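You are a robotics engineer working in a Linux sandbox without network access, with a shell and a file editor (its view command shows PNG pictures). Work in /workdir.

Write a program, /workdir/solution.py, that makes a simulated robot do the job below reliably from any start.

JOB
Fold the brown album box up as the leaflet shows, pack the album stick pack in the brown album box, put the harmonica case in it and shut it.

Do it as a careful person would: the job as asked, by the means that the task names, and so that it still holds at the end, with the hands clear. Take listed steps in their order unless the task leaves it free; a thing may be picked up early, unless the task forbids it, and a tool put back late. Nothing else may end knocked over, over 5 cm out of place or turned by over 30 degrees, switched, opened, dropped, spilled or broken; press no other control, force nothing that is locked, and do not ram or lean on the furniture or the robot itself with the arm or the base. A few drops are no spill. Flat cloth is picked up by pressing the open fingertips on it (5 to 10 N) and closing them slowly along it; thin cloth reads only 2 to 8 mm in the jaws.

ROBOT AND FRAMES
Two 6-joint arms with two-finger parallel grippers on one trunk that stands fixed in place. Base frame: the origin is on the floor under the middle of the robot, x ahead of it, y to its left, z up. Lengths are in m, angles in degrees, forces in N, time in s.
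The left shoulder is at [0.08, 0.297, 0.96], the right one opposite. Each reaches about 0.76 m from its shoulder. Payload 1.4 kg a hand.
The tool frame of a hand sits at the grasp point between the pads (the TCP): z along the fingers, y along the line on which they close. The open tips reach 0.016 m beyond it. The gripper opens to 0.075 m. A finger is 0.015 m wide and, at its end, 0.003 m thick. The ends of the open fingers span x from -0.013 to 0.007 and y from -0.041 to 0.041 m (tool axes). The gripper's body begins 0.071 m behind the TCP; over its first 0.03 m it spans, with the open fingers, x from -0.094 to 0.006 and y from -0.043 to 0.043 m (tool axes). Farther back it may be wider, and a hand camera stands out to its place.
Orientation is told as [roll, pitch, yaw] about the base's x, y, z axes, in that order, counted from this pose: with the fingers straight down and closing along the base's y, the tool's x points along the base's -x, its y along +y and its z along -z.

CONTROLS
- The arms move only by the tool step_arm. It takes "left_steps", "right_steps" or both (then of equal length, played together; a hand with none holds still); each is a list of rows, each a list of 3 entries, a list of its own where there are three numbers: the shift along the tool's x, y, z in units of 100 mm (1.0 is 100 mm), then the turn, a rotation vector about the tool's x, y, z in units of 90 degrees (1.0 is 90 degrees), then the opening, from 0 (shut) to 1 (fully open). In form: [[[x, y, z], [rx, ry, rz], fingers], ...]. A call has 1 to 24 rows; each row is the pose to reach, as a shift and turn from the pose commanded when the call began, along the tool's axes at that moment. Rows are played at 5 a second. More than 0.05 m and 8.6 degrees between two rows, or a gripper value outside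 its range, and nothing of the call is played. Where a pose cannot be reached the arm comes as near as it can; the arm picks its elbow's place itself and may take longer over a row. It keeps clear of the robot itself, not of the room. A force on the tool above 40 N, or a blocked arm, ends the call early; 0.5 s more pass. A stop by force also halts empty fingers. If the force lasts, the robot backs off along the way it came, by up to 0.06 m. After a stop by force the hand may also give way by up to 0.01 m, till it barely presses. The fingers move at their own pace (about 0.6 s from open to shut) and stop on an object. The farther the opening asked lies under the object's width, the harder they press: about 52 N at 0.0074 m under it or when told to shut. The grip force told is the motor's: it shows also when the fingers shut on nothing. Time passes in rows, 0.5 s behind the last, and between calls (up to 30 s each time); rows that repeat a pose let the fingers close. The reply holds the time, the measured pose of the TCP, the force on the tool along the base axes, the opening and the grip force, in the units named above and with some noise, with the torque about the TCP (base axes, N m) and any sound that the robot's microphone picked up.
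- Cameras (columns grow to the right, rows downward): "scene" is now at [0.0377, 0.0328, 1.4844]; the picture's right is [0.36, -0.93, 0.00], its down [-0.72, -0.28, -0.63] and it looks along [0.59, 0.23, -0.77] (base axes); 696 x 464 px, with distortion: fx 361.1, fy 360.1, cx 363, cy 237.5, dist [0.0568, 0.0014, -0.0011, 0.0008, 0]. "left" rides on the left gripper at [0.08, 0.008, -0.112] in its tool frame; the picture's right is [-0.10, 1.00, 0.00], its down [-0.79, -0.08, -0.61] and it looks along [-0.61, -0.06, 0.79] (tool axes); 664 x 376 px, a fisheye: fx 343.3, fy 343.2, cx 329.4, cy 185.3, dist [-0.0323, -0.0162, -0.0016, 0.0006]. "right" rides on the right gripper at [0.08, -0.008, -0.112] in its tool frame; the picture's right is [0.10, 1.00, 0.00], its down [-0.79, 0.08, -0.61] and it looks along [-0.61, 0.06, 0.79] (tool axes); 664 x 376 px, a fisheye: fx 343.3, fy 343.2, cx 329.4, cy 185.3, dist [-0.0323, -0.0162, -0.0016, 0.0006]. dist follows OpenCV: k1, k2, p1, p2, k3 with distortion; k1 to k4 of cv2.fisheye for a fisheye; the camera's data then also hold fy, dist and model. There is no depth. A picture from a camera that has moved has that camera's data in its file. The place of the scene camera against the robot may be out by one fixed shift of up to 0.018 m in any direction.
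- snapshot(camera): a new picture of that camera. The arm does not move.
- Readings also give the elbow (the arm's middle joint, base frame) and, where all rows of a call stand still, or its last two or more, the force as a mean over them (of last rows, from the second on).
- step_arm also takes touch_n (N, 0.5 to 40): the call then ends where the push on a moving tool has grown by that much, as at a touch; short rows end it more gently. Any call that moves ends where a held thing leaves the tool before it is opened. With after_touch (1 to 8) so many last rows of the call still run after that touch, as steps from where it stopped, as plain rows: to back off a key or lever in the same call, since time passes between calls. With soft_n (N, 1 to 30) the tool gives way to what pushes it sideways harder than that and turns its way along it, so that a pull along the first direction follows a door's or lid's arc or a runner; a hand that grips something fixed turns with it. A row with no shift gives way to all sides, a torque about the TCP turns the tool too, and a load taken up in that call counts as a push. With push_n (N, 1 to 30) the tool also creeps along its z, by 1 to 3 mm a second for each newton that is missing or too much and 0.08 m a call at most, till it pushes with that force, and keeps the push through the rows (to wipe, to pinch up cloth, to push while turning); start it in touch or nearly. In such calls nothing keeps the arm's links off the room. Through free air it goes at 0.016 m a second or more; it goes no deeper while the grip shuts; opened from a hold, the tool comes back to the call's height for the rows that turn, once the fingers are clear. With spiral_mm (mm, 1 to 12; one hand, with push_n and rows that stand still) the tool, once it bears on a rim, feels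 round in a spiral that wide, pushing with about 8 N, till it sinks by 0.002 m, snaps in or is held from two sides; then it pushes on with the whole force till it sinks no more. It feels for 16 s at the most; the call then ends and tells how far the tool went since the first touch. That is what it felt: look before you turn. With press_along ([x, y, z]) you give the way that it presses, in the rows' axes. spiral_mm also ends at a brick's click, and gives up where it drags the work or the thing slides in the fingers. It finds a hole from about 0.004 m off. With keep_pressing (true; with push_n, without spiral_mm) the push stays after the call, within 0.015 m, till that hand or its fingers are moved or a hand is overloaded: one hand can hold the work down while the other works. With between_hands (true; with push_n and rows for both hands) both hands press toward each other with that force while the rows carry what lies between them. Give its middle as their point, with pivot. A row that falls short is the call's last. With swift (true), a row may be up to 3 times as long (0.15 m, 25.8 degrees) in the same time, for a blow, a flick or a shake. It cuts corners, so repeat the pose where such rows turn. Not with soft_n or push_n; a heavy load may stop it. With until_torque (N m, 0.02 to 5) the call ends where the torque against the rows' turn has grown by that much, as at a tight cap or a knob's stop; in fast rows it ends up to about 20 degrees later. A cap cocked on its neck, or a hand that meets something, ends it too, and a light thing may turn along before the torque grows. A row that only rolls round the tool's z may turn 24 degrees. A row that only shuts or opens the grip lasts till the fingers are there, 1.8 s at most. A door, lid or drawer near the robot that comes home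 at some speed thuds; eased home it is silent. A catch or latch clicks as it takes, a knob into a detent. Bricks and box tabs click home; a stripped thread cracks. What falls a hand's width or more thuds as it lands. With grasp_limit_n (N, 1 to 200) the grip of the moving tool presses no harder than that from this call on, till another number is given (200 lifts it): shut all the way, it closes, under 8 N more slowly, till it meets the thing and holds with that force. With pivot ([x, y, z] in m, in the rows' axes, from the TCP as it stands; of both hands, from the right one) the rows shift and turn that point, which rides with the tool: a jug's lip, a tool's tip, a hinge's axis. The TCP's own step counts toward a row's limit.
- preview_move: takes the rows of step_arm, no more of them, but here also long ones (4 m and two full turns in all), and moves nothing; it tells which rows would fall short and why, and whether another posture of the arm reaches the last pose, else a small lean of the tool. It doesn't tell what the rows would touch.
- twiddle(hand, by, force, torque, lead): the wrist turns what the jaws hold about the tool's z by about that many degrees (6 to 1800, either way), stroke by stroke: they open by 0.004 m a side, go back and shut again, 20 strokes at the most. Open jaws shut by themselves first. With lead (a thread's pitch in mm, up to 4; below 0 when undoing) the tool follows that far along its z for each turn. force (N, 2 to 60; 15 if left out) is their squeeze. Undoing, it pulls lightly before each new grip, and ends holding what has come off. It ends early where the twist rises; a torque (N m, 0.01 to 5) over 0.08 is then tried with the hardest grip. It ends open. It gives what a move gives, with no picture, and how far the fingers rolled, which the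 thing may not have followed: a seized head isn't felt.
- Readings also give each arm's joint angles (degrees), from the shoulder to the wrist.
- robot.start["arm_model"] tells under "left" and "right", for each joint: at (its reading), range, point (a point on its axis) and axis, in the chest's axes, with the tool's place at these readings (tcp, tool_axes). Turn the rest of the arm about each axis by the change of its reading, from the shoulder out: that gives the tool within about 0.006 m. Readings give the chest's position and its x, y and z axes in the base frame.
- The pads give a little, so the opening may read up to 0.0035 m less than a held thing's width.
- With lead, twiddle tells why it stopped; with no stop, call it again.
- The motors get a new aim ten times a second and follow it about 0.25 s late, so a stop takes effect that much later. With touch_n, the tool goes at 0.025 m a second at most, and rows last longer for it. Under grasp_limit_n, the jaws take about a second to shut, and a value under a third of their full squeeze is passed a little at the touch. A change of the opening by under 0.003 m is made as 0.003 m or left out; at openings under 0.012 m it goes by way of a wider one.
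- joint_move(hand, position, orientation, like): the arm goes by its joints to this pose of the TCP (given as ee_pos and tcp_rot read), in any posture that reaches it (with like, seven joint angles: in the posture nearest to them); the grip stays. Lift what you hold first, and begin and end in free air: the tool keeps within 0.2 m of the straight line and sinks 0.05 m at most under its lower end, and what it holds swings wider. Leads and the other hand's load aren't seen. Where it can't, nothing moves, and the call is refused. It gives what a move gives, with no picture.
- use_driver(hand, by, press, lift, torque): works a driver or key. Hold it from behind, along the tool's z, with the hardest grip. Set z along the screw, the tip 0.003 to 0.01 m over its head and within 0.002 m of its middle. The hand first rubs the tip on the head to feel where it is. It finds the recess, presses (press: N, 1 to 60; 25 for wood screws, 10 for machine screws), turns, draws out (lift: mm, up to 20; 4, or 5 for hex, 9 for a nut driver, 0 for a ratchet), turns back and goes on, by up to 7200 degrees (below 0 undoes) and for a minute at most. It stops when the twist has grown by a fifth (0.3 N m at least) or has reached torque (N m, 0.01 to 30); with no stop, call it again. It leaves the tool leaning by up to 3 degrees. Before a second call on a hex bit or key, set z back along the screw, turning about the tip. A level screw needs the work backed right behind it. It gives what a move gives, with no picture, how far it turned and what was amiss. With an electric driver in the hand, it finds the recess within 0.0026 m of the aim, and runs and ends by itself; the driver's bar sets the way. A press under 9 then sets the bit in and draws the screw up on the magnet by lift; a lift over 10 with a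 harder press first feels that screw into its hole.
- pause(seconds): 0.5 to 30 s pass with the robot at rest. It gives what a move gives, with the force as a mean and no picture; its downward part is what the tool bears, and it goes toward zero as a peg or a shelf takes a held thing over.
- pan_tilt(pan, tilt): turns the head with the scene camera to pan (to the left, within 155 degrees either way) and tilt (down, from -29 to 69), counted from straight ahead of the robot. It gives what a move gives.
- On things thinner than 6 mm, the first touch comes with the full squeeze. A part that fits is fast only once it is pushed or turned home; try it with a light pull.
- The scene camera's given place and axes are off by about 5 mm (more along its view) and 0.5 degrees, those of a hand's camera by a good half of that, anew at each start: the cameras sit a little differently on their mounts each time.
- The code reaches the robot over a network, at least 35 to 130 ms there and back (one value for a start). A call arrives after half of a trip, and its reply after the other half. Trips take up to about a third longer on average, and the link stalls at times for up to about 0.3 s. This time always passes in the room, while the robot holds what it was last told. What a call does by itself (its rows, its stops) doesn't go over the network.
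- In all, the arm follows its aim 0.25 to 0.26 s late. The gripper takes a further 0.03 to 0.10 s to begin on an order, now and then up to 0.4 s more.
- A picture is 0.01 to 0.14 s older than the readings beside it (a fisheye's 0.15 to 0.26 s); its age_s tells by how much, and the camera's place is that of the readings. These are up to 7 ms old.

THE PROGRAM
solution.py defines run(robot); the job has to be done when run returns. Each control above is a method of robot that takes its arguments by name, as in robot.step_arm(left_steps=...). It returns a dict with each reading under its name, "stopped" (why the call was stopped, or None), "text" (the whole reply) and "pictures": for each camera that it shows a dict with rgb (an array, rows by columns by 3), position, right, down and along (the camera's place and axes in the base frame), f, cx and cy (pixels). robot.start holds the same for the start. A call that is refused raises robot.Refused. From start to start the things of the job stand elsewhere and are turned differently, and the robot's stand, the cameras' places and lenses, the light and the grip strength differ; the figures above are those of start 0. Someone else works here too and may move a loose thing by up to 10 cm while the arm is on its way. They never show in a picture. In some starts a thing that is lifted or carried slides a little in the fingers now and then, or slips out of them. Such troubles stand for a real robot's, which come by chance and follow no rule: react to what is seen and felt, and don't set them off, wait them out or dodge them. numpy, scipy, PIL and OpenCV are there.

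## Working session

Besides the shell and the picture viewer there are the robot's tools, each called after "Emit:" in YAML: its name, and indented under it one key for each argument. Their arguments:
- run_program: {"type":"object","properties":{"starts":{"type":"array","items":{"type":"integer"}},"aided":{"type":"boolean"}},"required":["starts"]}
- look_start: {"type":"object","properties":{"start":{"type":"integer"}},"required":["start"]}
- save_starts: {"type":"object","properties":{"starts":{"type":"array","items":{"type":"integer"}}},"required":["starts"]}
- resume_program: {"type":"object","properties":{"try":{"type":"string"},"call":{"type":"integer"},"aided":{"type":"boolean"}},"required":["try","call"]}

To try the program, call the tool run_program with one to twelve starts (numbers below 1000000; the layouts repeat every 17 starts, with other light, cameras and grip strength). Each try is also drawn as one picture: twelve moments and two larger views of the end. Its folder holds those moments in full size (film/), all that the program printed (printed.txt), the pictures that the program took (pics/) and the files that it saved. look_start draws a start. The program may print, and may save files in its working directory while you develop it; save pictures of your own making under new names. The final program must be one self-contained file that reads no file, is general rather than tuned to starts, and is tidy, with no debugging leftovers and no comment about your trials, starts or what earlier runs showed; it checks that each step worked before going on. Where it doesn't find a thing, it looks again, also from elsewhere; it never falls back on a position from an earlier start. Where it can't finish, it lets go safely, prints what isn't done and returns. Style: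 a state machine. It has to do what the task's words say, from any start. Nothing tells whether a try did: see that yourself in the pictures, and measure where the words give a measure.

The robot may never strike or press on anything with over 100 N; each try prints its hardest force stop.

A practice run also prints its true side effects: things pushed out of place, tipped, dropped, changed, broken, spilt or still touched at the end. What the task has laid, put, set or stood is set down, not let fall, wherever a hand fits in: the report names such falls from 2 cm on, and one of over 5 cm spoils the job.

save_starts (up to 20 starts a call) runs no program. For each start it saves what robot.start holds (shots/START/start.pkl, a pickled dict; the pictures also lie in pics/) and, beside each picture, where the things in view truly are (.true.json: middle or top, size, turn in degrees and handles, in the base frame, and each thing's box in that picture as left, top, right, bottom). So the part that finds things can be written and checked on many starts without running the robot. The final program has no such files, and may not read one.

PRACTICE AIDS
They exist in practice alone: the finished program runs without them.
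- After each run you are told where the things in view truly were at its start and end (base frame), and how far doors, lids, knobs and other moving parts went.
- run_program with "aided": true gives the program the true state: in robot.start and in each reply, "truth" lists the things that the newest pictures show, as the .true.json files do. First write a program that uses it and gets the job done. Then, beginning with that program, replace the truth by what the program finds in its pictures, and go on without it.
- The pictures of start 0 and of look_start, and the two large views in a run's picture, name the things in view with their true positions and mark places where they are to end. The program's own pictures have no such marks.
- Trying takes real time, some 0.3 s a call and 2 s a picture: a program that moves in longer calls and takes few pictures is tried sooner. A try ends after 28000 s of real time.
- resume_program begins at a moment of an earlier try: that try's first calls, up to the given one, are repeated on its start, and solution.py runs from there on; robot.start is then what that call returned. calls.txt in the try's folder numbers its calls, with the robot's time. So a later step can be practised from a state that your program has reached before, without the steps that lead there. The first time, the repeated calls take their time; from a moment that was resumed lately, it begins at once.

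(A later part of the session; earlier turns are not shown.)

View /tmp/m.png

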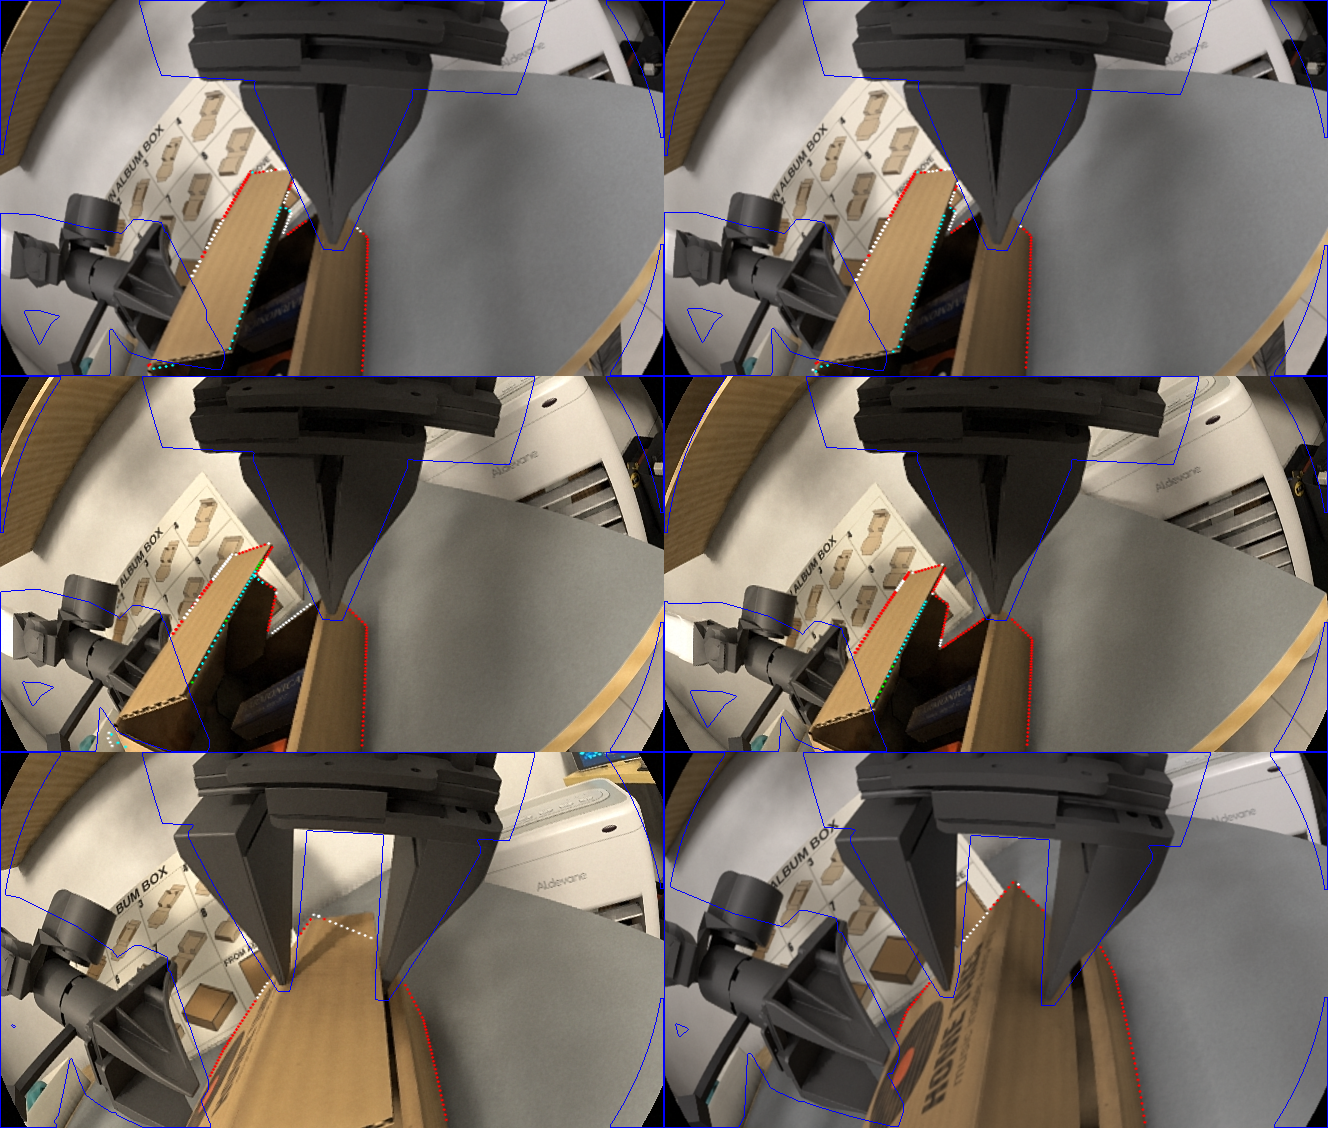

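```bash
cd /workdir; cat > /tmp/tk.py <<'E'
import glob,re
for d in sorted(glob.glob('runs/09[359]_*')):
    L=open(d+'/log.txt').read().split('\n'); i=next((k for k,l in enumerate(L) if l.startswith('== lid 0')),None)
    if i is None: continue
    cur={}; out=[]; prev=None; nl=0
    for l in L[i:]:
        if l.startswith('== check') or l.startswith('== tuck 1'): break
        if 'LOOK' not in l and 'GUESS' not in l:
            for k,v in re.findall(r' (back|lid|flap)=(-?\d+)',l): cur[k]=int(v)
        st='%d/%d/%d'%(cur.get('back',0),cur.get('lid',0),cur.get('flap',0))
        m=re.search(r'B\((-?\d+,-?\d+)\) A\((-?\d+,-?\d+)\)',l); w=l.split()
        if len(w)>1 and w[1]=='sweep' and re.search(r' w7\d',l): out.append('op B'+m.group(1))
        if l.startswith('== tuck 0'): out.append('set B'+prev+' '+st)
        if len(w)>1 and w[1]=='settle': prev=m.group(1)
        if len(w)>1 and w[1]=='bend' and 'bend' not in ' '.join(out): out.append('bend '+st)
        if len(w)>1 and w[1]=='lead':
            nl+=1
            if nl in(2,4,8): out.append('A'+m.group(2)+' '+st)
            if nl==4: out.append('L'+re.search(r'L \((\S+)\)',l).group(1))
        if 'LOOK' in l and nl==4: out.append(re.search(r'flap=\S+',l).group(0))
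    print(d[5:].replace('start','').ljust(7),' | '.join(out))
E
python3 /tmp/tk.py
```

```text
093_45  op B-41,91 | set B-46,72 90/64/52 | bend 90/61/52 | A-10,91 90/67/75 | A-13,79 90/70/94 | L-4,59,60 | flap=93/94 | A-12,51 88/82/100
093_46  op B-40,87 | set B-46,74 90/65/51 | bend 90/60/51 | A-8,91 90/68/75 | A-13,81 89/70/93 | L-7,61,63 | flap=94/94 | A-13,53 89/83/100
093_47  op B-43,89 | set B-47,74 90/64/53 | bend 90/65/53 | A-10,95 85/72/72 | A-13,83 85/75/88 | L-10,57,55 | flap=89/88 | A-15,51 85/83/101
093_48  op B-40,89 | set B-46,75 90/63/53 | bend 90/64/53 | A-7,92 90/66/79 | A-14,82 86/72/95 | L-5,62,55 | flap=97/97 | A-16,54 86/82/98
093_49  op B-43,91 | set B-45,72 90/65/54 | bend 90/61/54 | A-10,90 87/72/73 | A-12,79 87/74/90 | L-8,62,61 | flap=90/90 | A-12,52 87/83/95
093_50  op B-43,90 | set B-43,72 90/65/53 | bend 90/61/53 | A-7,91 90/66/76 | A-14,81 90/68/96 | L-7,60,64 | flap=95/97 | A-15,52 88/81/98
093_51  op B-42,92 | set B-47,73 90/64/52 | bend 90/60/52 | A-7,91 89/69/72 | A-14,80 89/73/91 | L-4,57,59 | flap=91/93 | A-13,57 86/82/96
093_52  op B-39,89 | set B-44,75 90/62/50 | bend 90/62/50 | A-6,89 87/71/67 | A-11,81 87/75/86 | L-6,59,58 | flap=89/87 | A-13,55 87/83/95
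093_53  op B-42,88 | set B-44,71 90/66/52 | bend 90/61/52 | A-8,88 88/69/80 | A-14,82 88/71/94 | L-6,61,61 | flap=95/95 | A-14,53 88/83/94
093_54  op B-42,90 | set B-46,76 90/62/51 | bend 90/64/51 | A-7,89 88/68/74 | A-14,83 85/73/87 | L-7,62,55 | flap=88/88 | A-14,55 85/82/94
093_55  op B-42,88 | set B-46,74 90/63/52 | bend 90/63/52 | A-8,89 87/72/71 | A-11,80 85/75/85 | L-8,60,53 | flap=87/87 | A-15,55 85/83/92
093_56  op B-40,89 | set B-46,76 90/62/54 | bend 90/62/54 | A-8,91 87/74/67 | A-12,81 87/76/88 | L-9,59,57 | flap=88/88 | A-15,54 87/82/101
095_111 op B-37,91 | set B-43,74 91/62/51 | bend 91/62/51 | A-7,92 91/67/76 | A-13,81 89/69/94 | L-3,61,56 | flap=94/94 | A-14,53 86/83/101
095_57  op B-42,92 | set B-46,72 90/65/51 | bend 90/60/51 | A-10,91 90/70/68 | A-11,79 89/77/83 | L-8,58,60 | flap=89/83 | A-10,68 86/79/80
095_58  op B-43,91 | set B-46,73 90/64/52 | bend 90/61/52 | A-9,90 90/69/77 | A-14,82 88/65/100 | L4,55,61 | flap=85/100 | A-15,53 88/80/100
095_60  op B-42,91 | set B-46,73 90/64/53 | bend 90/64/53 | A-8,92 88/68/77 | A-15,81 85/73/93 | L-2,57,55 | flap=92/93 | A-14,58 85/82/95
095_67  op B-43,92 | set B-46,73 90/64/54 | bend 90/58/54 | A-7,92 88/68/77 | A-14,81 88/71/98 | L-6,58,66 | flap=81/98 | A-15,53 88/82/98
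095_74  op B-41,92 | set B-48,73 90/64/52 | bend 90/60/52 | A-6,91 90/68/73 | A-13,80 85/74/95 | L-8,57,61 | flap=95/95 | A-15,52 85/84/93
095_75  op B-43,93 | set B-45,74 90/63/53 | bend 90/63/53 | A-9,91 90/68/68 | A-12,81 87/74/85 | L-8,60,56 | flap=87/85 | A-14,48 87/86/98
095_76  op B-43,88 | set B-45,75 91/63/52 | bend 91/67/52 | A-9,102 91/67/64 | A-13,87 85/73/87 | L-6,60,58 | flap=92/87 | A-18,55 85/80/99
095_77  op B-31,83 | set B-39,74 91/59/52 | bend 91/57/52 | A-8,91 91/66/74 | A-17,80 91/69/94 | L1,63,57 | flap=93/94 | A-12,53 88/82/105
095_78  op B-43,94 | set B-46,73 90/64/53 | bend 90/60/53 | A-6,91 90/66/77 | A-17,81 88/66/101 | L-6,59,61 | flap=103/101 | A-15,57 88/79/101
095_84  op B-43,90 | set B-47,73 90/64/50 | bend 90/60/50 | A-7,92 87/69/74 | A-12,81 87/72/91 | L-6,57,62 | flap=91/92 | A-15,54 87/83/94
095_94  op B-38,88 | set B-44,73 90/64/53 | bend 90/58/53 | A-8,92 90/68/76 | A-15,82 90/68/94 | L-8,64,65 | flap=94/95 | A-13,54 90/80/102
099_60  op B-43,91 | set B-47,72 90/64/53
099_69  op B-41,89 | set B-46,76 90/62/53 | bend 90/62/53 | A-6,89 90/71/72 | A-12,80 86/75/91 | L-7,57,57 | flap=92/92 | A-12,53 86/83/91
099_70  op B-42,89 | set B-45,74 90/63/52 | bend 90/63/52 | A-8,91 88/68/74 | A-12,81 86/73/89 | L-5,61,54 | flap=91/90 | A-14,53 86/84/97
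099_71  op B-40,88 | set B-46,74 90/64/54 | bend 90/61/54 | A-6,91 90/68/75 | A-12,82 88/71/95 | L-6,60,60 | flap=94/95 | A-12,51 86/85/96
099_72  op B-40,90 | set B-46,74 90/65/53 | bend 90/61/53 | A-8,91 90/67/81 | A-12,81 90/70/98 | L-7,59,64 | flap=97/98 | A-12,53 88/82/98
099_73  op B-43,91 | set B-46,75 90/63/47 | bend 90/65/47 | A-6,92 88/70/65 | A-11,82 86/76/83 | L-6,59,55 | flap=84/83 | A-15,54 86/81/99
099_77  op B-30,81 | set B-38,74 90/58/52 | bend 90/50/51 | A-1,98 85/68/46 | A-2,92 85/70/42 | L3,68,57 | flap=72/42 | A8,53 87/90/24
099_79  op B-44,92 | set B-45,72 90/65/53 | bend 90/60/53 | A-10,92 88/67/82 | A-16,76 88/72/99 | L4,59,61 | flap=98/98 | A-12,57 87/81/100
099_80  op B-40,85 | set B-45,72 90/66/50 | bend 90/62/50 | A-8,91 88/71/74 | A-14,83 85/74/91 | L-11,62,58 | flap=92/93 | A-15,53 85/84/91
099_81  op B-41,92 | set B-46,72 90/63/53 | bend 90/66/53 | A-7,91 87/74/68 | A-10,80 87/77/85 | L-2,55,51 | flap=84/86 | A-13,53 87/84/97
099_82  op B-41,90 | set B-44,71 90/66/51 | bend 90/61/51 | A-7,90 90/67/80 | A-14,81 89/69/97 | L-3,60,60 | flap=97/97 | A-15,57 89/80/100
099_83  op B-42,89 | set B-45,75 90/62/50 | bend 90/62/50 | A-7,92 90/66/77 | A-14,81 85/73/94 | L-8,60,54 | flap=94/94 | A-16,55 85/82/94
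```

```bash
cd /workdir/dev; cp -r src src_bak_1530; cat > /tmp/e.py <<'E'
from ed import *
edit('55_strokes.py',('''    def sweep(self, arm, back, lid):
        """Stands the back wall up before it bends the lid, as else the wings would run into the ears."""
        if back + lid <= 62:
            yield from self.lift(arm, back, lid)
        lid = max(lid, 10)
        for angle''','''    def stand_up(self, arm, lid):
        """Stands the back wall up before it bends the lid, as else the wings would run into the ears."""
        for angle'''),
('''        for gap in (0, WIDE):
            yield arm.glide(self.tip((-43, 93), -33, gap, inward=3, press=2), speed=0.04, dwell=gap > 0)
''','''
    def push_back(self, arm, back, lid):
        """Pushes a lid that has sprung open over again, without sliding along it."""
        yield arm.glide(self.behind(back - 9, lid, 62))
        for k in (0.1, 0.4, 0.7, 1):
            yield arm.rig.follow({arm: self.behind(back + (90 - back) * k, lid + (46 - lid) * k, 62, 3 * k)}, 0.008)

    def sweep(self, arm, back, lid):
        """Brings the lid half over, and opens the hand so slowly that the finger on the lid stays in its place."""
        if back + lid <= 62:
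            yield from self.lift(arm, back, lid)
        yield from self.push_back(arm, back, lid) if back > 35 and lid > 25 else self.stand_up(arm, max(lid, 10))
        poses = [self.tip((-43, 93), -33, gap, inward=3, press=2) for gap in np.linspace(0, WIDE, 10)]
        for _ in range(2):
            yield arm.rig.follow({arm: poses[0]}, 0.012, speed=0.04)
        yield arm.glide(*poses[1:], dwell=1)
'''),
('''        """Notes where the finger is on a lid that is seen to stand at this angle."""
        out, up = self.measure(arm, -arm.width * 500 - 3)
''','''        """Notes where the finger is on a lid that is seen to stand at this angle, lest it drag the box sideways."""
        finger = arm.here(self.tip((0, 90), 0, arm.width * 1000).point).at
        self.origin = self.origin + self.axis * ((finger - self.origin) @ self.axis)
        out, up = self.measure(arm, -arm.width * 500 - 3)
'''),
('''    def bend(self, arm, closer, back, total, flap):
        above''','''    def bend(self, arm, closer, back, total, flap):
        """Bends the flap under; where the finger does not get down with it, withdraws and tells so."""
        above'''),
('''((-12, 83), 3.5), ((-13, 81), 3.5)))
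''','''((-12, 83), 3.5), ((-13, 81), 3.5)))
        out, up = self.measure(arm, self.GAP / 2)
        if out < -6 and up < 89:
            return True
        arm.lead = np.zeros(3)
        arm.rig.move({arm: [self.tip((out + 15, up + 10)), self.tip(above + (40, 5)), self.aside()],
                      closer: [closer.goal.but(at=closer.goal.at - closer.lead, push=np.zeros(3))]}, speed=0.05)
        return False
'''))
edit('30_est.py',('''    def adopt(self, fit):''','''    def adopt(self, fit, least=0.6):'''),('''good = fit.merit > 0.6''','''good = fit.merit > least'''))
edit('35_find.py',('''def locate(belief, view, unsure=None, span=0.03, turn=4):''','''def locate(belief, view, unsure=None, span=0.03, turn=4, least=0.6):'''),
('''best_fit(belief, view, unsure or {}, span, turn))''','''best_fit(belief, view, unsure or {}, span, turn), least)'''))
edit('65_bench.py',('''    def glance(self, arm, span=0.03, turn=4, doubting=False):''','''    def glance(self, arm, span=0.03, turn=4, doubting=False, least=0.6):'''),
('''found = locate(self.belief, view, self.unsure, span, turn) \\''','''found = locate(self.belief, view, self.unsure, span, turn, least) \\'''))
s=open('src/70_job.py').read()
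a,b=s.index('    def watch_lid'),s.index('    def lid(self')
s=s[:a]+'''    def watch_lid(self, total, flap):
        """Measures the lid, which should stand at about these angles, by the few edges that the tucking hand sees."""
        self.belief.reset(self.belief.slot("back"), 89, 1.5)
        self.touched(lid=(total - 103, total - 89, total - 75), flap=flap)
        return self.glance(self.cast[1][0], least=0.52)

'''+s[b:]
a,b=s.index('    def tuck(self'),s.index('    def is_shut')
s=s[:a]+'''    def set_ajar(self):
        """Lets the closing hand bring the lid to where the flap can be bent under; tells whether the lid was seen."""
        ((closer, reach), (arm, way)), seen = self.cast, False
        for _ in range(3):
            if self.watch_lid(Closer.AJAR, (30, min(self.angle("flap"), 60), 75)):
                lid, total, seen = Closer(self.belief.frames(), *reach), sum(self.lid_angles()[:2]), True
                lid.bear(closer, total)
                for _ in range(2):
                    self.rig.follow({closer: lid.astride(lid.AJAR)}, 0.012)
                    closer.lead = closer.lead * EZ
                if abs(total - lid.AJAR) < 5:
                    break
            elif not seen:
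                arm.glide(Tucker(self.belief.frames(), *way).aside(0.03))
        return seen

    def tuck(self, attempt):
        (closer, reach), (arm, way) = self.cast
        if self.set_ajar():
            back, _, flap = self.lid_angles()
            if not Tucker(self.belief.frames(), *way).bend(arm, closer, back, Closer.AJAR, flap):
                return "tuck"
            self.watch_lid(156, (85, 95, 105))
            tucker = Tucker(self.belief.frames(), *way)
            tucker.lower(arm, closer)
            tucker.press(arm)
            if not self.is_shut(arm, ((88, 60, 55),)):
                return "tuck"
        Closer(self.belief.frames(), *reach).leave(closer)
        self.let_go()
        return "check"

'''+s[b:]
open('src/70_job.py','w').write(s)
s=open('dbg.py').read()
s=s.replace("def _adopted(self, fit): D['share'] = fit.merit; D['fit'] = fit; return _adopt(self, fit)","def _adopted(self, fit, *a): D['share'] = fit.merit; D['fit'] = fit; return _adopt(self, fit, *a)")
s=s.replace("def locate(belief, view, unsure=None, span=0.03, turn=4):","def locate(belief, view, unsure=None, span=0.03, turn=4, least=0.6):").replace("ok = _locate(belief, view, unsure, span, turn);","ok = _locate(belief, view, unsure, span, turn, least);")
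open('dbg.py','w').write(s)
E
PYTHONPATH=. python3 /tmp/e.py; grep -n "locate\|def \|Tucker\|Closer" mock.py | head -40; cat x2.py | head -30
```

```text
9:    def __init__(s,n,G):
13:    def reply(s):
17:    def step_arm(s,left_steps=None,right_steps=None,**k):
28:    def pause(s,seconds): s.t+=seconds+.6; return s.reply()
29:    def pan_tilt(s,pan,tilt): s.t+=1; return s.reply()
30:    def snapshot(s,camera):
32:def patch(G,r):
33:    def locate(b,v,unsure=None,**k): return True
34:    G['locate']=lambda *a,**k: True; G['Belief'].fit_fingers=lambda *a: True; G['OPT']['save']=False
36:    def sight(s,item,arm,pose): s.travel(arm,pose); return True
38:    def guess(b,v,guesses,*a):
42:    def t(s,**u):
49:    def l(s,arm,*a): leave(s,arm,*a); arm.rig.clicks=2
OPT['fine']=('side R',)
def trial(self, arm, twist=0.22, limit=21, press=25, spins=(5,15), th0=-2.6, one=False, keep=0.0, top=7):
    angle=0
    reach = self.edge(angle)[0]
    arm.glide(self.toe((reach + 7, 20), -4.5, WIDE), self.toe((reach + 7, 5), -4.5, WIDE))
    arm.glide(self.toe((reach + 7, -1.5), -4.5, WIDE, press=2.5), self.toe((reach - 2, -1.5), -4.5, WIDE, press=2, inward=1), speed=0.02)
    now = self.measure(arm, WIDE / 2)[0]
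    self.origin = self.origin + self.out * min(0, now - reach) / 1000
    depth = WIDE - max(now, reach)
    x, z = self.edge(np.arange(angle, 80.0)) + [[depth + 3], [-1.5]]
    overlap = max(0.0, z[0] + 3); spans = np.sqrt(x * x + z * z - overlap ** 2); tilts = (np.arctan2(z, x) - np.arctan2(overlap, spans)) / RAD
    def pose(tilt, twist=0.0):
        return self.heel(depth, tilt, np.interp(tilt, tilts, spans), press=press, inward=5, twist=twist, squeeze=np.interp(tilt, (-2.3, 8, 26), (11, 13, 14)))
    arm.glide(self.heel(depth, -3.5, WIDE, press=3, twist=0.12), self.heel(depth, th0, WIDE, press=press, inward=5, twist=twist))
    arm.glide(pose(th0, twist), dwell=2, grasp_limit_n=limit)
    if one: arm.glide(pose(1.5), pose(top), spin=spins[1])
    else: arm.glide(pose(1.5), spin=spins[0]); arm.glide(pose(top), spin=spins[1])
    for _ in range(3): arm.glide(pose(top), dwell=2)
    arm.glide(self.heel(depth, 0, WIDE, press=6), grasp_limit_n=200)
    arm.glide(self.heel(depth, 0, WIDE, press=1), self.heel(depth, 0, WIDE, 20))
def sides(self, attempt):
    arm=self.call_on('left')
    for way,kw in ((('side R',0,-1,-10),{}),(('side R',0,-1,-10),dict(twist=0.55)),(('side R',0,-1,-10),dict(one=True)),(('side R',0,-1,-10),dict(limit=32,press=28)),(('side R',0,-1,0),{}),(('side R',25,-1,0),dict(twist=0.55))):
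        P('##',way,kw, self.site.room('left',Folder(self.belief.frames(),*way).outline))
        trial(self.get_ready(arm,Folder,way),arm,**kw); self.touched()
    raise SystemExit
Job.sides=sides; wrap_state('sides')
```

```bash
cd /workdir/dev; cat > /tmp/e.py <<'E'
from ed import *
edit('55_strokes.py',('''    def lead(self, arm, closer, stations):
        """Goes through these places with these pushes, which the other hand meets behind the back wall."""
''','''    def backing(self, closer, force):
        """The other hand stays where it is, and meets this push behind the back wall."""
        held = closer.goal or closer.here()
        return held.but(at=held.at - closer.lead, push=self.out * force)

    def lead(self, arm, closer, stations):
        """Goes through these places with these pushes."""
'''),
('''            backing = closer.goal.but(at=closer.goal.at - closer.lead, push=self.out * inward)
            arm.rig.move({arm: [goal], closer: [backing]}, speed=0.05)
''','''            arm.rig.move({arm: [goal], closer: [self.backing(closer, inward)]}, speed=0.05)
'''),
('''closer: [closer.goal.but(at=closer.goal.at - closer.lead, push=np.zeros(3))]}''','''closer: [self.backing(closer, 0)]}'''))
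E
PYTHONPATH=. python3 /tmp/e.py; grep -n "\.goal\b" src/*.py; sed -n 1,300p src/55_strokes.py
```

```text
src/40_arm.py:52:        self.goal, self.lead = None, np.zeros(3)              # the last pose asked for, and how far beyond it aims
src/40_arm.py:106:        last = self.goal or self.here(way[0].point)
src/40_arm.py:122:        self.goal = last
src/40_arm.py:143:        self.goal, self.lead, self.load = None, np.zeros(3), np.zeros(6)
src/40_arm.py:194:                    arm.goal, arm.load, arm.doubt = None, np.zeros(6), 1.0
src/55_strokes.py:438:        held = closer.goal or closer.here()


class Pitcher(WallHolder):
    """Holds a side wall and pitches the box, so that its front comes off the table."""

    WAYS = (("side L", "side R"), [48], [-1], range(0, 25, 5))      # clear of the inner wall and of the back ear

    @property
    def outline(self):
        return [self.pose(0, WIDE, 55), self.pose(0, press=14), self.pose(self.pitch)]

    @property
    def duet(self):
        return [self.pose(self.pitch)] * 2 + [self.pose(0, press=14)] * 4

    @property
    def pitch(self):
        """The pitch that lifts the front crease by half the base's depth."""
        return np.arcsin(HALF_Y / (HALF_Y + self.hinge)) / RAD

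    def front_crease(self, pitch):
        return polar(HALF_Y + self.hinge, pitch) - (HALF_Y + self.hinge, 0)


class Roller(Straddle):
    """Pushes the front wall up and rolls its inner wall over the ears and down into the box."""

    WAYS = ((0, 35, -35), (1, -1), range(-25, 26, 5))
    # The inner fingertip's place, the hand's tilt, the gap, the push inward and the push down.
    OVER = ((-11, 83, -31, 68, 3, 0), (-23, 79, -31, 68, 5, 2), (-32, 72, -31, 68, 4.5, 3.5))
    ASTRIDE = (-38, 68, -31, 47, 4.5, 4.5)
    DOWN = ((-43, 57, -21, 48, 3.5, 6), (-43, 48, -13, 46, 3.5, 7), (-39, 40, -8, 40, 3.5, 9), (-32, 31, -3, 33, 3, 10),
            (-30, 18, 0, 30, 3, 10), (-27, 7, 0, 27, 3, 8))

    def __init__(self, frames, along, flip, lean):
        super().__init__(frames, "front", along, flip, lean)
        self.cost += abs(along) / 10 + 99 * (flip * lean > 10)       # else the hand's body would sit on the wall

    @property
    def outline(self):
        return [self.vantage()] + self.duet

    @property
    def duet(self):
        return [self.tip((80, 100), -35), self.tip((-10, 165), -20)] + [
            self.station(*station) for station in (self.ASTRIDE, self.DOWN[1], self.DOWN[-1])] + [self.pinch(0)]

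    def vantage(self):
        return self.pose((10, 120), 0, 0, WIDE)

    def tip(self, place, tilt, gap=0, **loads):
        return self.pose(place, -gap / 2 - 1.5, tilt, gap, **loads)

    def station(self, out, up, tilt, gap, inward, press):
        return self.tip((out, up), tilt, gap, inward=inward, press=press)

    @staticmethod
    def behind(front, slope, along):
        """The place behind the inner wall when the front wall and itself have these slopes."""
        return polar(48.9, front) + polar(6.5, front + 0.25 * (slope - front)) + polar(along, slope) + polar(3, slope - 90)

    def raise_wall(self, arm, holder, hold):
        """Gets behind the front while the other hand pitches the box, and stands it up as the box comes level."""
        rig, taken, crease = arm.rig, holder.here().at, hold.front_crease(hold.pitch)
        holder.glide(*[hold.pose(p, press=1) for p in np.linspace(0, hold.pitch, 6)], spin=25)
        start = crease + polar(107, hold.pitch - 2) - polar(30, 65)
        middle, last = crease + self.behind(65, 70, 28), self.behind(78, 86, 30)
        arm.glide(self.tip(start + (45, 50), -35), self.tip(start + (16, 0), -35))
        for pose in (self.tip((start + middle) / 2 + 5, -35, inward=0.2), self.tip(middle, -30, inward=0.4),
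                     self.tip(crease + last, -20, inward=0.7)):
            rig.follow({arm: pose}, 0.008, speed=0.04)
        pitches = np.linspace(hold.pitch, 0, 16)[1:]
        rig.move({arm: [self.tip(hold.front_crease(p) + last, -20, inward=1) for p in pitches],
                  holder: [hold.pose(p, press=1) for p in pitches]}, speed=0.2)
        self.origin = self.origin + (holder.here().at - taken) * (1, 1, 0)
        holder.glide(hold.pose(0, press=14))
        arm.lead = np.zeros(3)
        shut, opened = self.tip(last, -20, inward=1), self.station(8, 85, -31, 68, 1, 0)
        arm.glide(*[shut.towards(opened, k) for k in np.linspace(0, 1, 9)[1:]])

    def inner_tip(self, arm):
        return self.measure(arm, -arm.width * 500 - 1.5)

    def come_up(self, arm, height):
        """Brings the open hand up to a front that is half raised already."""
        arm.glide(self.station(110, 100, -31, 68, 0, 0), self.station(100, 62, -31, 68, 0, 0),
                  self.station(50, 68, -31, 68, 0, 0))
        arm.glide(self.station(15, height, -31, 68, 0.7, 0), speed=0.04)

    def bend_over(self, arm, firmness):
        """Takes the inner wall over the ears, leaning harder where it holds back; tells whether it was felt to go."""
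        for out, up, tilt, gap, inward, press in self.OVER:
            for extra in range(5):
                arm.glide(self.station(out, up, tilt, gap, inward * firmness + extra, press * firmness), speed=0.04)
                short = self.inner_tip(arm)[0] - out
                if short < 7:
                    break
            if abs(short) > 17:
                return False
        return True

    def roll_down(self, arm, fresh):
        """Takes the inner wall down into the box, pressing harder where it holds back; tells whether it went."""
        arm.glide(self.station(*self.ASTRIDE), dwell=2, speed=0.03)
        if fresh and self.inner_tip(arm)[1] < 55:
            return False
        stuck = 0
        for out, up, tilt, gap, inward, press in self.DOWN:
            for extra in range(4):
                arm.glide(self.station(out, up, tilt, gap - 2 * extra, inward, press + 3 * extra), speed=0.04)
                if self.inner_tip(arm)[1] < up + 7:
                    stuck = 0
                    break
            else:
                stuck += 1
            if stuck > 1:
                break
        return not stuck

    def roll(self, arm, holder, hold, front, bend):
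        """Rolls the wall into the box from these angles of its foot and its top; tells whether it is pinched there."""
        if front < 40:
            self.raise_wall(arm, holder, hold)
        else:
            holder.glide(hold.pose(0, press=14))
            self.come_up(arm, 80 if bend < 60 else 68)
        return (bend >= 60 or self.bend_over(arm, np.interp(bend, (8, 20), (1, 0.5)))) \
            and self.roll_down(arm, bend < 15) and self.clamp(arm)

    def pinch(self, gap):
        return self.pose((1.5, 2), max(gap, 9) / 2, 0, max(gap, 9), press=3, inward=3 * (gap > 15),
                         squeeze=max(9 - gap, 0))

    def clamp(self, arm):
        """Pinches the two walls together at their foot; tells whether they are between the fingers."""
        arm.glide(self.pinch(19), dwell=2)
        arm.glide(self.pinch(0), dwell=5)
        self.origin = self.origin + self.out * (self.measure(arm)[0] + 3) / 1000
        return arm.width > 0.0045

    def lock(self, arm, other, presser):
        """Eases the pinch while the other hand presses on the wall's top, till the tabs click into their slots."""
        for press in (16, 22, 26, 30):
            other.glide(presser.pose(press=press), speed=0.02, dwell=2)
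            for gap in (10, 13, 0):
                if arm.rig.clicks < 2:
                    arm.glide(self.pinch(gap), dwell=4)
            presser.recover(other)
            if arm.rig.clicks >= 2:
                break
        other.glide(presser.pose(3), presser.pose(60))
        arm.glide(self.pose((-3, 5), 0, 0, 28), dwell=2)
        arm.glide(self.pose((-3, 75), 0, 0, 28))


class Presser:
    """Presses on one end of the front wall's top with the shut fingertips."""

    WAYS = ((-75, 75), (-90, -70), range(5, 50, 10), (0, 20))

    def __init__(self, frames, x, heading, lean, stoop):
        self.at = on_card(frames, x, 5 - HALF_Y, WALL + 4)
        self.R = frames[0][0] @ rot(EY * np.sign(x) * lean) @ facing(heading, stoop)
        self.point = TIP + EX * (0.003 if stoop else -0.003)
        self.down = frames[0][0] @ (0, -sin(stoop / 3), -1)
        self.cost = lean / 15 + abs(heading + 90) / 7 + stoop / 3

    @property
    def outline(self):
        return [self.pose(60), self.pose(press=22)]

    @property
    def duet(self):
        return self.outline

    def pose(self, up=0, press=0):
        return Pose(self.at + EZ * up / 1000, self.R, 0, self.point, self.down * press)

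    def recover(self, arm):
        """Lifts fingertips that have slid off the wall, and aims them more to its other side."""
        here = arm.here(self.point)
        if here.at[2] < self.at[2] - 0.014:
            arm.glide(here, here.but(at=(*here.at[:2], self.at[2] + 0.015)))
            self.at = self.at - unit((here.at - self.at) * (1, 1, 0)) * 0.003
            arm.glide(self.pose(8))


class Packer:
    """Holds an item by its long sides; the hand may lean along the item."""

    WAYS = ((0, 180), range(-20, 45, 5))

    def __init__(self, frames, item, turn, lean):
        self.item, self.lean, self.cost = item, lean, abs(lean) / 10
        self.berth = Footing(on_card(frames, item.berth, 7, 0), bearing(frames[0][0][:, 1]) + turn)

    @property
    def outline(self):
        return [self.vantage(self.berth), self.pose(self.berth, 70, WIDE), self.pose(self.berth, THICK)]

    def vantage(self, footing):
        pose = self.pose(footing, 0, WIDE)
        back = pose.R @ (0.02, 0, -0.075)
        return pose.but(at=pose.at + back + EZ * (0.07 - back[2]))

    def pose(self, footing, up, spare=0, press=0, shut=False):
        """The fingertips are at the item when that stands `up` mm over this footing."""
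        return Pose(footing.place + EZ * (up + 7) / 1000, facing(footing.turn, self.lean),
                    min(self.item.size[1] + spare / 1000, FULL_OPEN), push=-EZ * press, aim=0 if shut else None)

    def holds(self, arm):
        return abs(arm.width - self.item.size[1]) < 0.006

    def take(self, arm):
        footing = self.item.footing
        arm.glide(self.pose(footing, 35, 20), self.pose(footing, 0, 20), speed=0.05)
        arm.glide(self.pose(footing, 0, 3), dwell=1)
        arm.glide(self.pose(footing, 0, shut=True), dwell=8, grasp_limit_n=25)
        return self.holds(arm)

    def way(self, hand, start, obstacles):
        """Poses that take the item from this footing to over its berth, no higher than it and the hand need."""
        places = np.linspace(start.place, self.berth.place, 16)
        turns = np.linspace(*[wrap(end.turn - bearing(end.place - ROOT[hand])) for end in (start, self.berth)], 16)
        footings = [Footing(place, turn + bearing(place - ROOT[hand])) for place, turn in zip(places, turns)]
        ups = []
        for footing in footings:
            pose = self.pose(footing, 0)
            middles, radii = hand_balls(pose.tcp, pose.R, pose.width)
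            feet, reach = np.vstack([middles - EZ * radii[:, None], footing.place]), np.append(radii + 0.025, 0.085)
            apart = obstacles[:, None] - feet
            ups.append(apart[np.linalg.norm(apart[..., :2], axis=-1) < reach][:, 2].max(initial=0) * 1000 + 13)
        return [self.pose(footing, up, shut=True) for footing, up in zip(footings, ndimage.maximum_filter1d(ups, 3))]

    def carry(self, arm, obstacles):
        """Sets the item down at its berth, or back where it was if the way is barred; tells whether it got there."""
        way = self.way(arm.hand, self.item.footing, obstacles)
        for part in (way[:1], way[1:8], way[8:], [self.pose(self.berth, 14, shut=True)]):
            went = arm.glide(*part, speed=0.1)
            if not self.holds(arm):
                return False
            if not went:
                arm.glide(*[self.pose(self.item.footing, up, shut=True) for up in (70, 11)])
                arm.glide(self.pose(self.item.footing, 0, press=3, shut=True), speed=0.02)
                return False
        arm.glide(self.pose(self.berth, THICK, press=3, shut=True), speed=0.02)
        return self.holds(arm)

    def release(self, arm):
        here = arm.here().but(width=min(self.item.size[1] + 0.014, FULL_OPEN))
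        arm.glide(here, dwell=3, grasp_limit_n=200)
        arm.glide(here.but(at=(*here.at[:2], TABLE + 0.08)))


class Puller:
    """Draws an item nearer with the shut fingertips pressed on its top."""

    WAYS = [(lean, roll) for lean in range(0, 64, 7) for roll in (0, 90, -90) if roll or lean < 45]

    def __init__(self, hand, item, lean, roll):
        self.hand, self.item, self.lean, self.roll = hand, item, lean, roll

    def pose(self, place, up=0, press=0, pull=(0, 0, 0)):
        R = facing(bearing(place - ROOT[self.hand]), self.lean, self.roll)
        return Pose((*place[:2], TABLE + self.item.size[2] + up / 1000), R, 0,
                    TIP - np.sign(R[2].round(2)) * (0.005, 0.003, 0), pull - EZ * press)

    def draw(self, arm, goal):
        start = self.item.footing.place
        arm.glide(self.pose(start, 35), self.pose(start, 10))
        arm.glide(self.pose(start, press=4), speed=0.02)
        arm.glide(*[self.pose(at, press=4, pull=unit(goal - start) * 1.5) for at in np.linspace(start, goal, 6)],
                  speed=0.05)
        arm.glide(self.pose(goal), self.pose(goal, 50))


class Closer(Straddle):
    """Lifts the lid and brings it over; `total` is the lid's fold plus that of the back wall."""

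    AJAR = 149
    WAYS = ((1, -1), range(-25, 26, 5))

    def __init__(self, frames, flip, lean):
        super().__init__(frames, "back", 0, flip, lean)
        self.low = Straddle(frames, "back", 0, flip, flip * min(flip * lean, 5))        # keeps its body off the table
        self.reach, self.proud = 48, 0      # where the finger bears at last: how far in, and how far off the lid

    @property
    def outline(self):
        return [self.pose((200, 120), 0, -15, WIDE), self.entry(0, 0), self.tip((220, 3), -50), self.under(193, 30),
                self.under(193, 69), self.under(66, 58), self.behind(90, 12, 75), self.tip((-43, 93), -33, WIDE)] \
            + self.duet

    @property
    def duet(self):
        return [self.astride(self.AJAR)] * 2

    def tip(self, place, tilt, gap=0, **loads):
        return (self.low if place[1] < 20 else self).pose(place, -gap / 2 - 3, tilt, gap, **loads)
```

```bash
cd /workdir/dev; cat > x4.py <<'E'
OPT.update(save=True)
_tuck, _bend = Job.tuck, Tucker.bend
def mode(rig): return D.setdefault('mode', (0, 1, 1, 2, 1, 3)[int(abs(rig.robot.start['left_ee_pos'][0]) * 1e4 + .5) % 6])
def tuck(self, attempt):
    m = mode(self.rig)
    if not attempt: P('MODE', m)
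    if (m, attempt) in ((1, 0), (3, 1)):
        (closer, reach), _ = self.cast; P('FORCED let go'); Closer(self.belief.frames(), *reach).leave(closer); self.let_go(); return 'check'
    return _tuck(self, attempt)
def bend(self, arm, *a):
    if mode(arm.rig) > 1 and not D.get('failed'):
        D['failed'] = 1; lead = self.lead
        def spoiled(*b):
            lead(*b); measure = self.measure
            def once(*c): del self.measure; P('FORCED bend', measure(*c)); return measure(*c)[0], 89.5
            self.measure = once
        self.lead = spoiled
    return _bend(self, arm, *a)
Job.tuck, Tucker.bend = tuck, bend
E
./mk.sh; timeout 500 python3 mock.py 0 9 | cut -c1-150; tail -50 /tmp/mock/9/log.txt | cut -c1-120 | head -60; ./mk.sh x4.py
```

```text
The box is folded, packed and shut.
mock 0 time 771 calls 415 oor 0 cpu 21
Stopped, as it did not come right in several tries. Not done: tuck the flap in and press the lid shut; make sure that the lid stays shut.
mock 9 time 913 calls 518 oor 0 cpu 21
470 lead L (-22,49,87) w64 R B(-50,115) A(-18,90) th-38 w40
471 bend L (-24,62,78) w64 R B(59,82) A(59,82) th-46 w0
== tuck 6 call 471 t=849 
473 set_ajar L (-27,66,65) w64
474 set_ajar L (-27,66,65) w64
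475 bend R B(-49,166) A(-17,143) th-35 w40
476 bend R B(-34,122) A(-1,99) th-35 w40
477 lead L (-26,56,82) w64 R B(-42,109) A(-10,86) th-36 w40
478 lead L (-25,52,85) w64 R B(-49,115) A(-17,91) th-37 w40
479 lead L (-24,49,87) w64 R B(-53,109) A(-22,84) th-38 w40
480 lead L (-24,49,87) w64 R B(-50,115) A(-18,90) th-38 w40
481 bend L (-26,62,78) w64 R B(59,82) A(59,82) th-46 w0
== tuck 7 call 481 t=861 
483 set_ajar L (-29,65,65) w65
484 set_ajar L (-29,65,65) w65
485 bend R B(-49,166) A(-17,143) th-35 w40
486 bend R B(-34,122) A(-1,99) th-35 w40
487 lead L (-28,56,82) w65 R B(-42,109) A(-10,86) th-36 w40
488 lead L (-27,52,85) w65 R B(-49,115) A(-17,91) th-37 w40
489 lead L (-26,49,87) w65 R B(-53,109) A(-22,84) th-38 w40
490 lead L (-26,49,87) w65 R B(-50,115) A(-18,90) th-38 w40
491 bend L (-28,61,78) w65 R B(59,82) A(59,82) th-46 w0
== tuck 8 call 491 t=874 
493 set_ajar L (-31,65,65) w65
494 set_ajar L (-31,65,65) w65
495 bend R B(-49,166) A(-17,143) th-35 w40
496 bend R B(-34,122) A(-1,99) th-35 w40
497 lead L (-30,56,82) w65 R B(-42,109) A(-10,86) th-36 w40
498 lead L (-29,52,85) w65 R B(-49,115) A(-17,91) th-37 w40
499 lead L (-28,49,87) w65 R B(-53,109) A(-22,84) th-38 w40
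500 lead L (-28,49,87) w65 R B(-50,115) A(-18,90) th-38 w40
501 bend L (-31,61,78) w65 R B(59,82) A(59,82) th-46 w0
== tuck 9 call 501 t=887 
503 set_ajar L (-34,65,65) w66
504 set_ajar L (-34,65,65) w66
505 bend R B(-49,166) A(-17,143) th-35 w40
506 bend R B(-34,122) A(-1,99) th-35 w40
507 lead L (-33,56,82) w66 R B(-42,109) A(-10,86) th-36 w40
508 lead L (-31,51,85) w66 R B(-49,115) A(-17,91) th-37 w40
509 lead L (-31,48,87) w66 R B(-53,109) A(-22,84) th-38 w40
510 lead L (-31,48,87) w66 R B(-50,115) A(-18,90) th-38 w40
511 bend L (-33,61,78) w66 R B(59,82) A(59,82) th-46 w0
512 let_go L (-35,61,80) w66 R (-36,-143,78) w0
513 let_go R (-39,-143,72) w20
514 let_go R (-51,-171,111) w20
515 let_go L (-38,62,82) w75
516 let_go L (-22,88,112) w75
517 travel L w75
518 travel R w75
END t=913 
```

```bash
cd /workdir/dev; cat > /tmp/e.py <<'E'
from ed import *
edit('55_strokes.py',('''        finger = arm.here(self.tip((0, 90), 0, arm.width * 1000).point).at
        self.origin = self.origin + self.axis * ((finger - self.origin) @ self.axis)
''','''        self.origin = self.origin + self.axis * (((arm.goal or arm.here()).at - self.origin) @ self.axis)
'''),('if out < -6 and up < 89:','if out < -6 and up < 92:'))
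E
PYTHONPATH=. python3 /tmp/e.py; sed -i 's/return measure(\*c)\[0\], 89.5/return measure(*c)[0], 92.5/' x4.py; ./mk.sh; timeout 500 python3 mock.py 9 | cut -c1-150; tail -42 /tmp/mock/9/log.txt | cut -c1-120 | head -60; ./mk.sh x4.py
```

```text
The box is folded, packed and shut.
mock 9 time 833 calls 443 oor 0 cpu 23
398 stand_up L B(9,60) A(9,60) th-49 w0
399 stand_up L B(-0,61) A(-0,61) th-46 w0
400 stand_up L B(-20,124) A(-20,124) th-46 w0
401 stand_up L B(-32,108) A(-32,108) th-46 w0
402 stand_up L B(-36,95) A(-36,95) th-45 w0
403 stand_up L B(-39,85) A(-39,85) th-44 w0
404 sweep L B(-44,93) A(-44,93) th-34 w0
405 sweep L B(-39,91) A(-39,91) th-34 w0
406 sweep L B(-39,98) A(23,56) th-34 w75
407 settle L B(-37,76) A(12,30) th-43 w68
408 settle L B(-47,78) A(3,31) th-43 w68
409 settle L B(-45,75) A(4,29) th-43 w68
410 settle L B(-42,71) A(7,26) th-42 w67
411 lid R (-31,-143,96) w0
== tuck 0 call 411 t=774 
413 set_ajar L (-8,69,45) w63
414 set_ajar L (-8,69,45) w63
415 bend R B(-49,166) A(-17,143) th-35 w40
416 bend R B(-34,122) A(-1,99) th-35 w40
417 lead L (-7,60,62) w63 R B(-42,109) A(-10,86) th-36 w40
418 lead L (-5,55,66) w63 R B(-49,115) A(-17,91) th-37 w40
419 lead L (-5,52,68) w63 R B(-53,109) A(-22,84) th-38 w40
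420 lead L (-5,52,68) w63 R B(-50,115) A(-18,90) th-38 w40
422 lead L (-5,52,68) w63 R B(-50,95) A(-19,71) th-38 w40
423 lead L (-5,52,68) w63 R B(-54,94) A(-23,69) th-38 w40
424 lead L (-5,52,68) w63 R B(-57,86) A(-25,62) th-38 w40
425 lead L (-5,52,68) w63 R B(-57,78) A(-25,54) th-38 w40
426 lead L (-7,61,62) w63 R B(-50,88) A(-18,65) th-35 w40
427 lead L (-7,65,59) w63 R B(-13,73) A(20,50) th-35 w40
428 press R B(-19,17) A(14,-4) th-32 w40
430 press R B(59,84) A(59,84) th-45 w0
432 leave L B(93,110) A(146,57) th-45 w75
433 let_go L (-5,203,89) w75 R (-33,-144,84) w0
434 let_go R (-34,-145,80) w20
435 let_go R (-48,-172,117) w20
436 let_go L (-5,204,91) w75
437 let_go L (8,232,118) w75
438 travel L w75
439 travel R w75
== check 0 call 439 t=821 
441 pan_tilt
END t=833 
```

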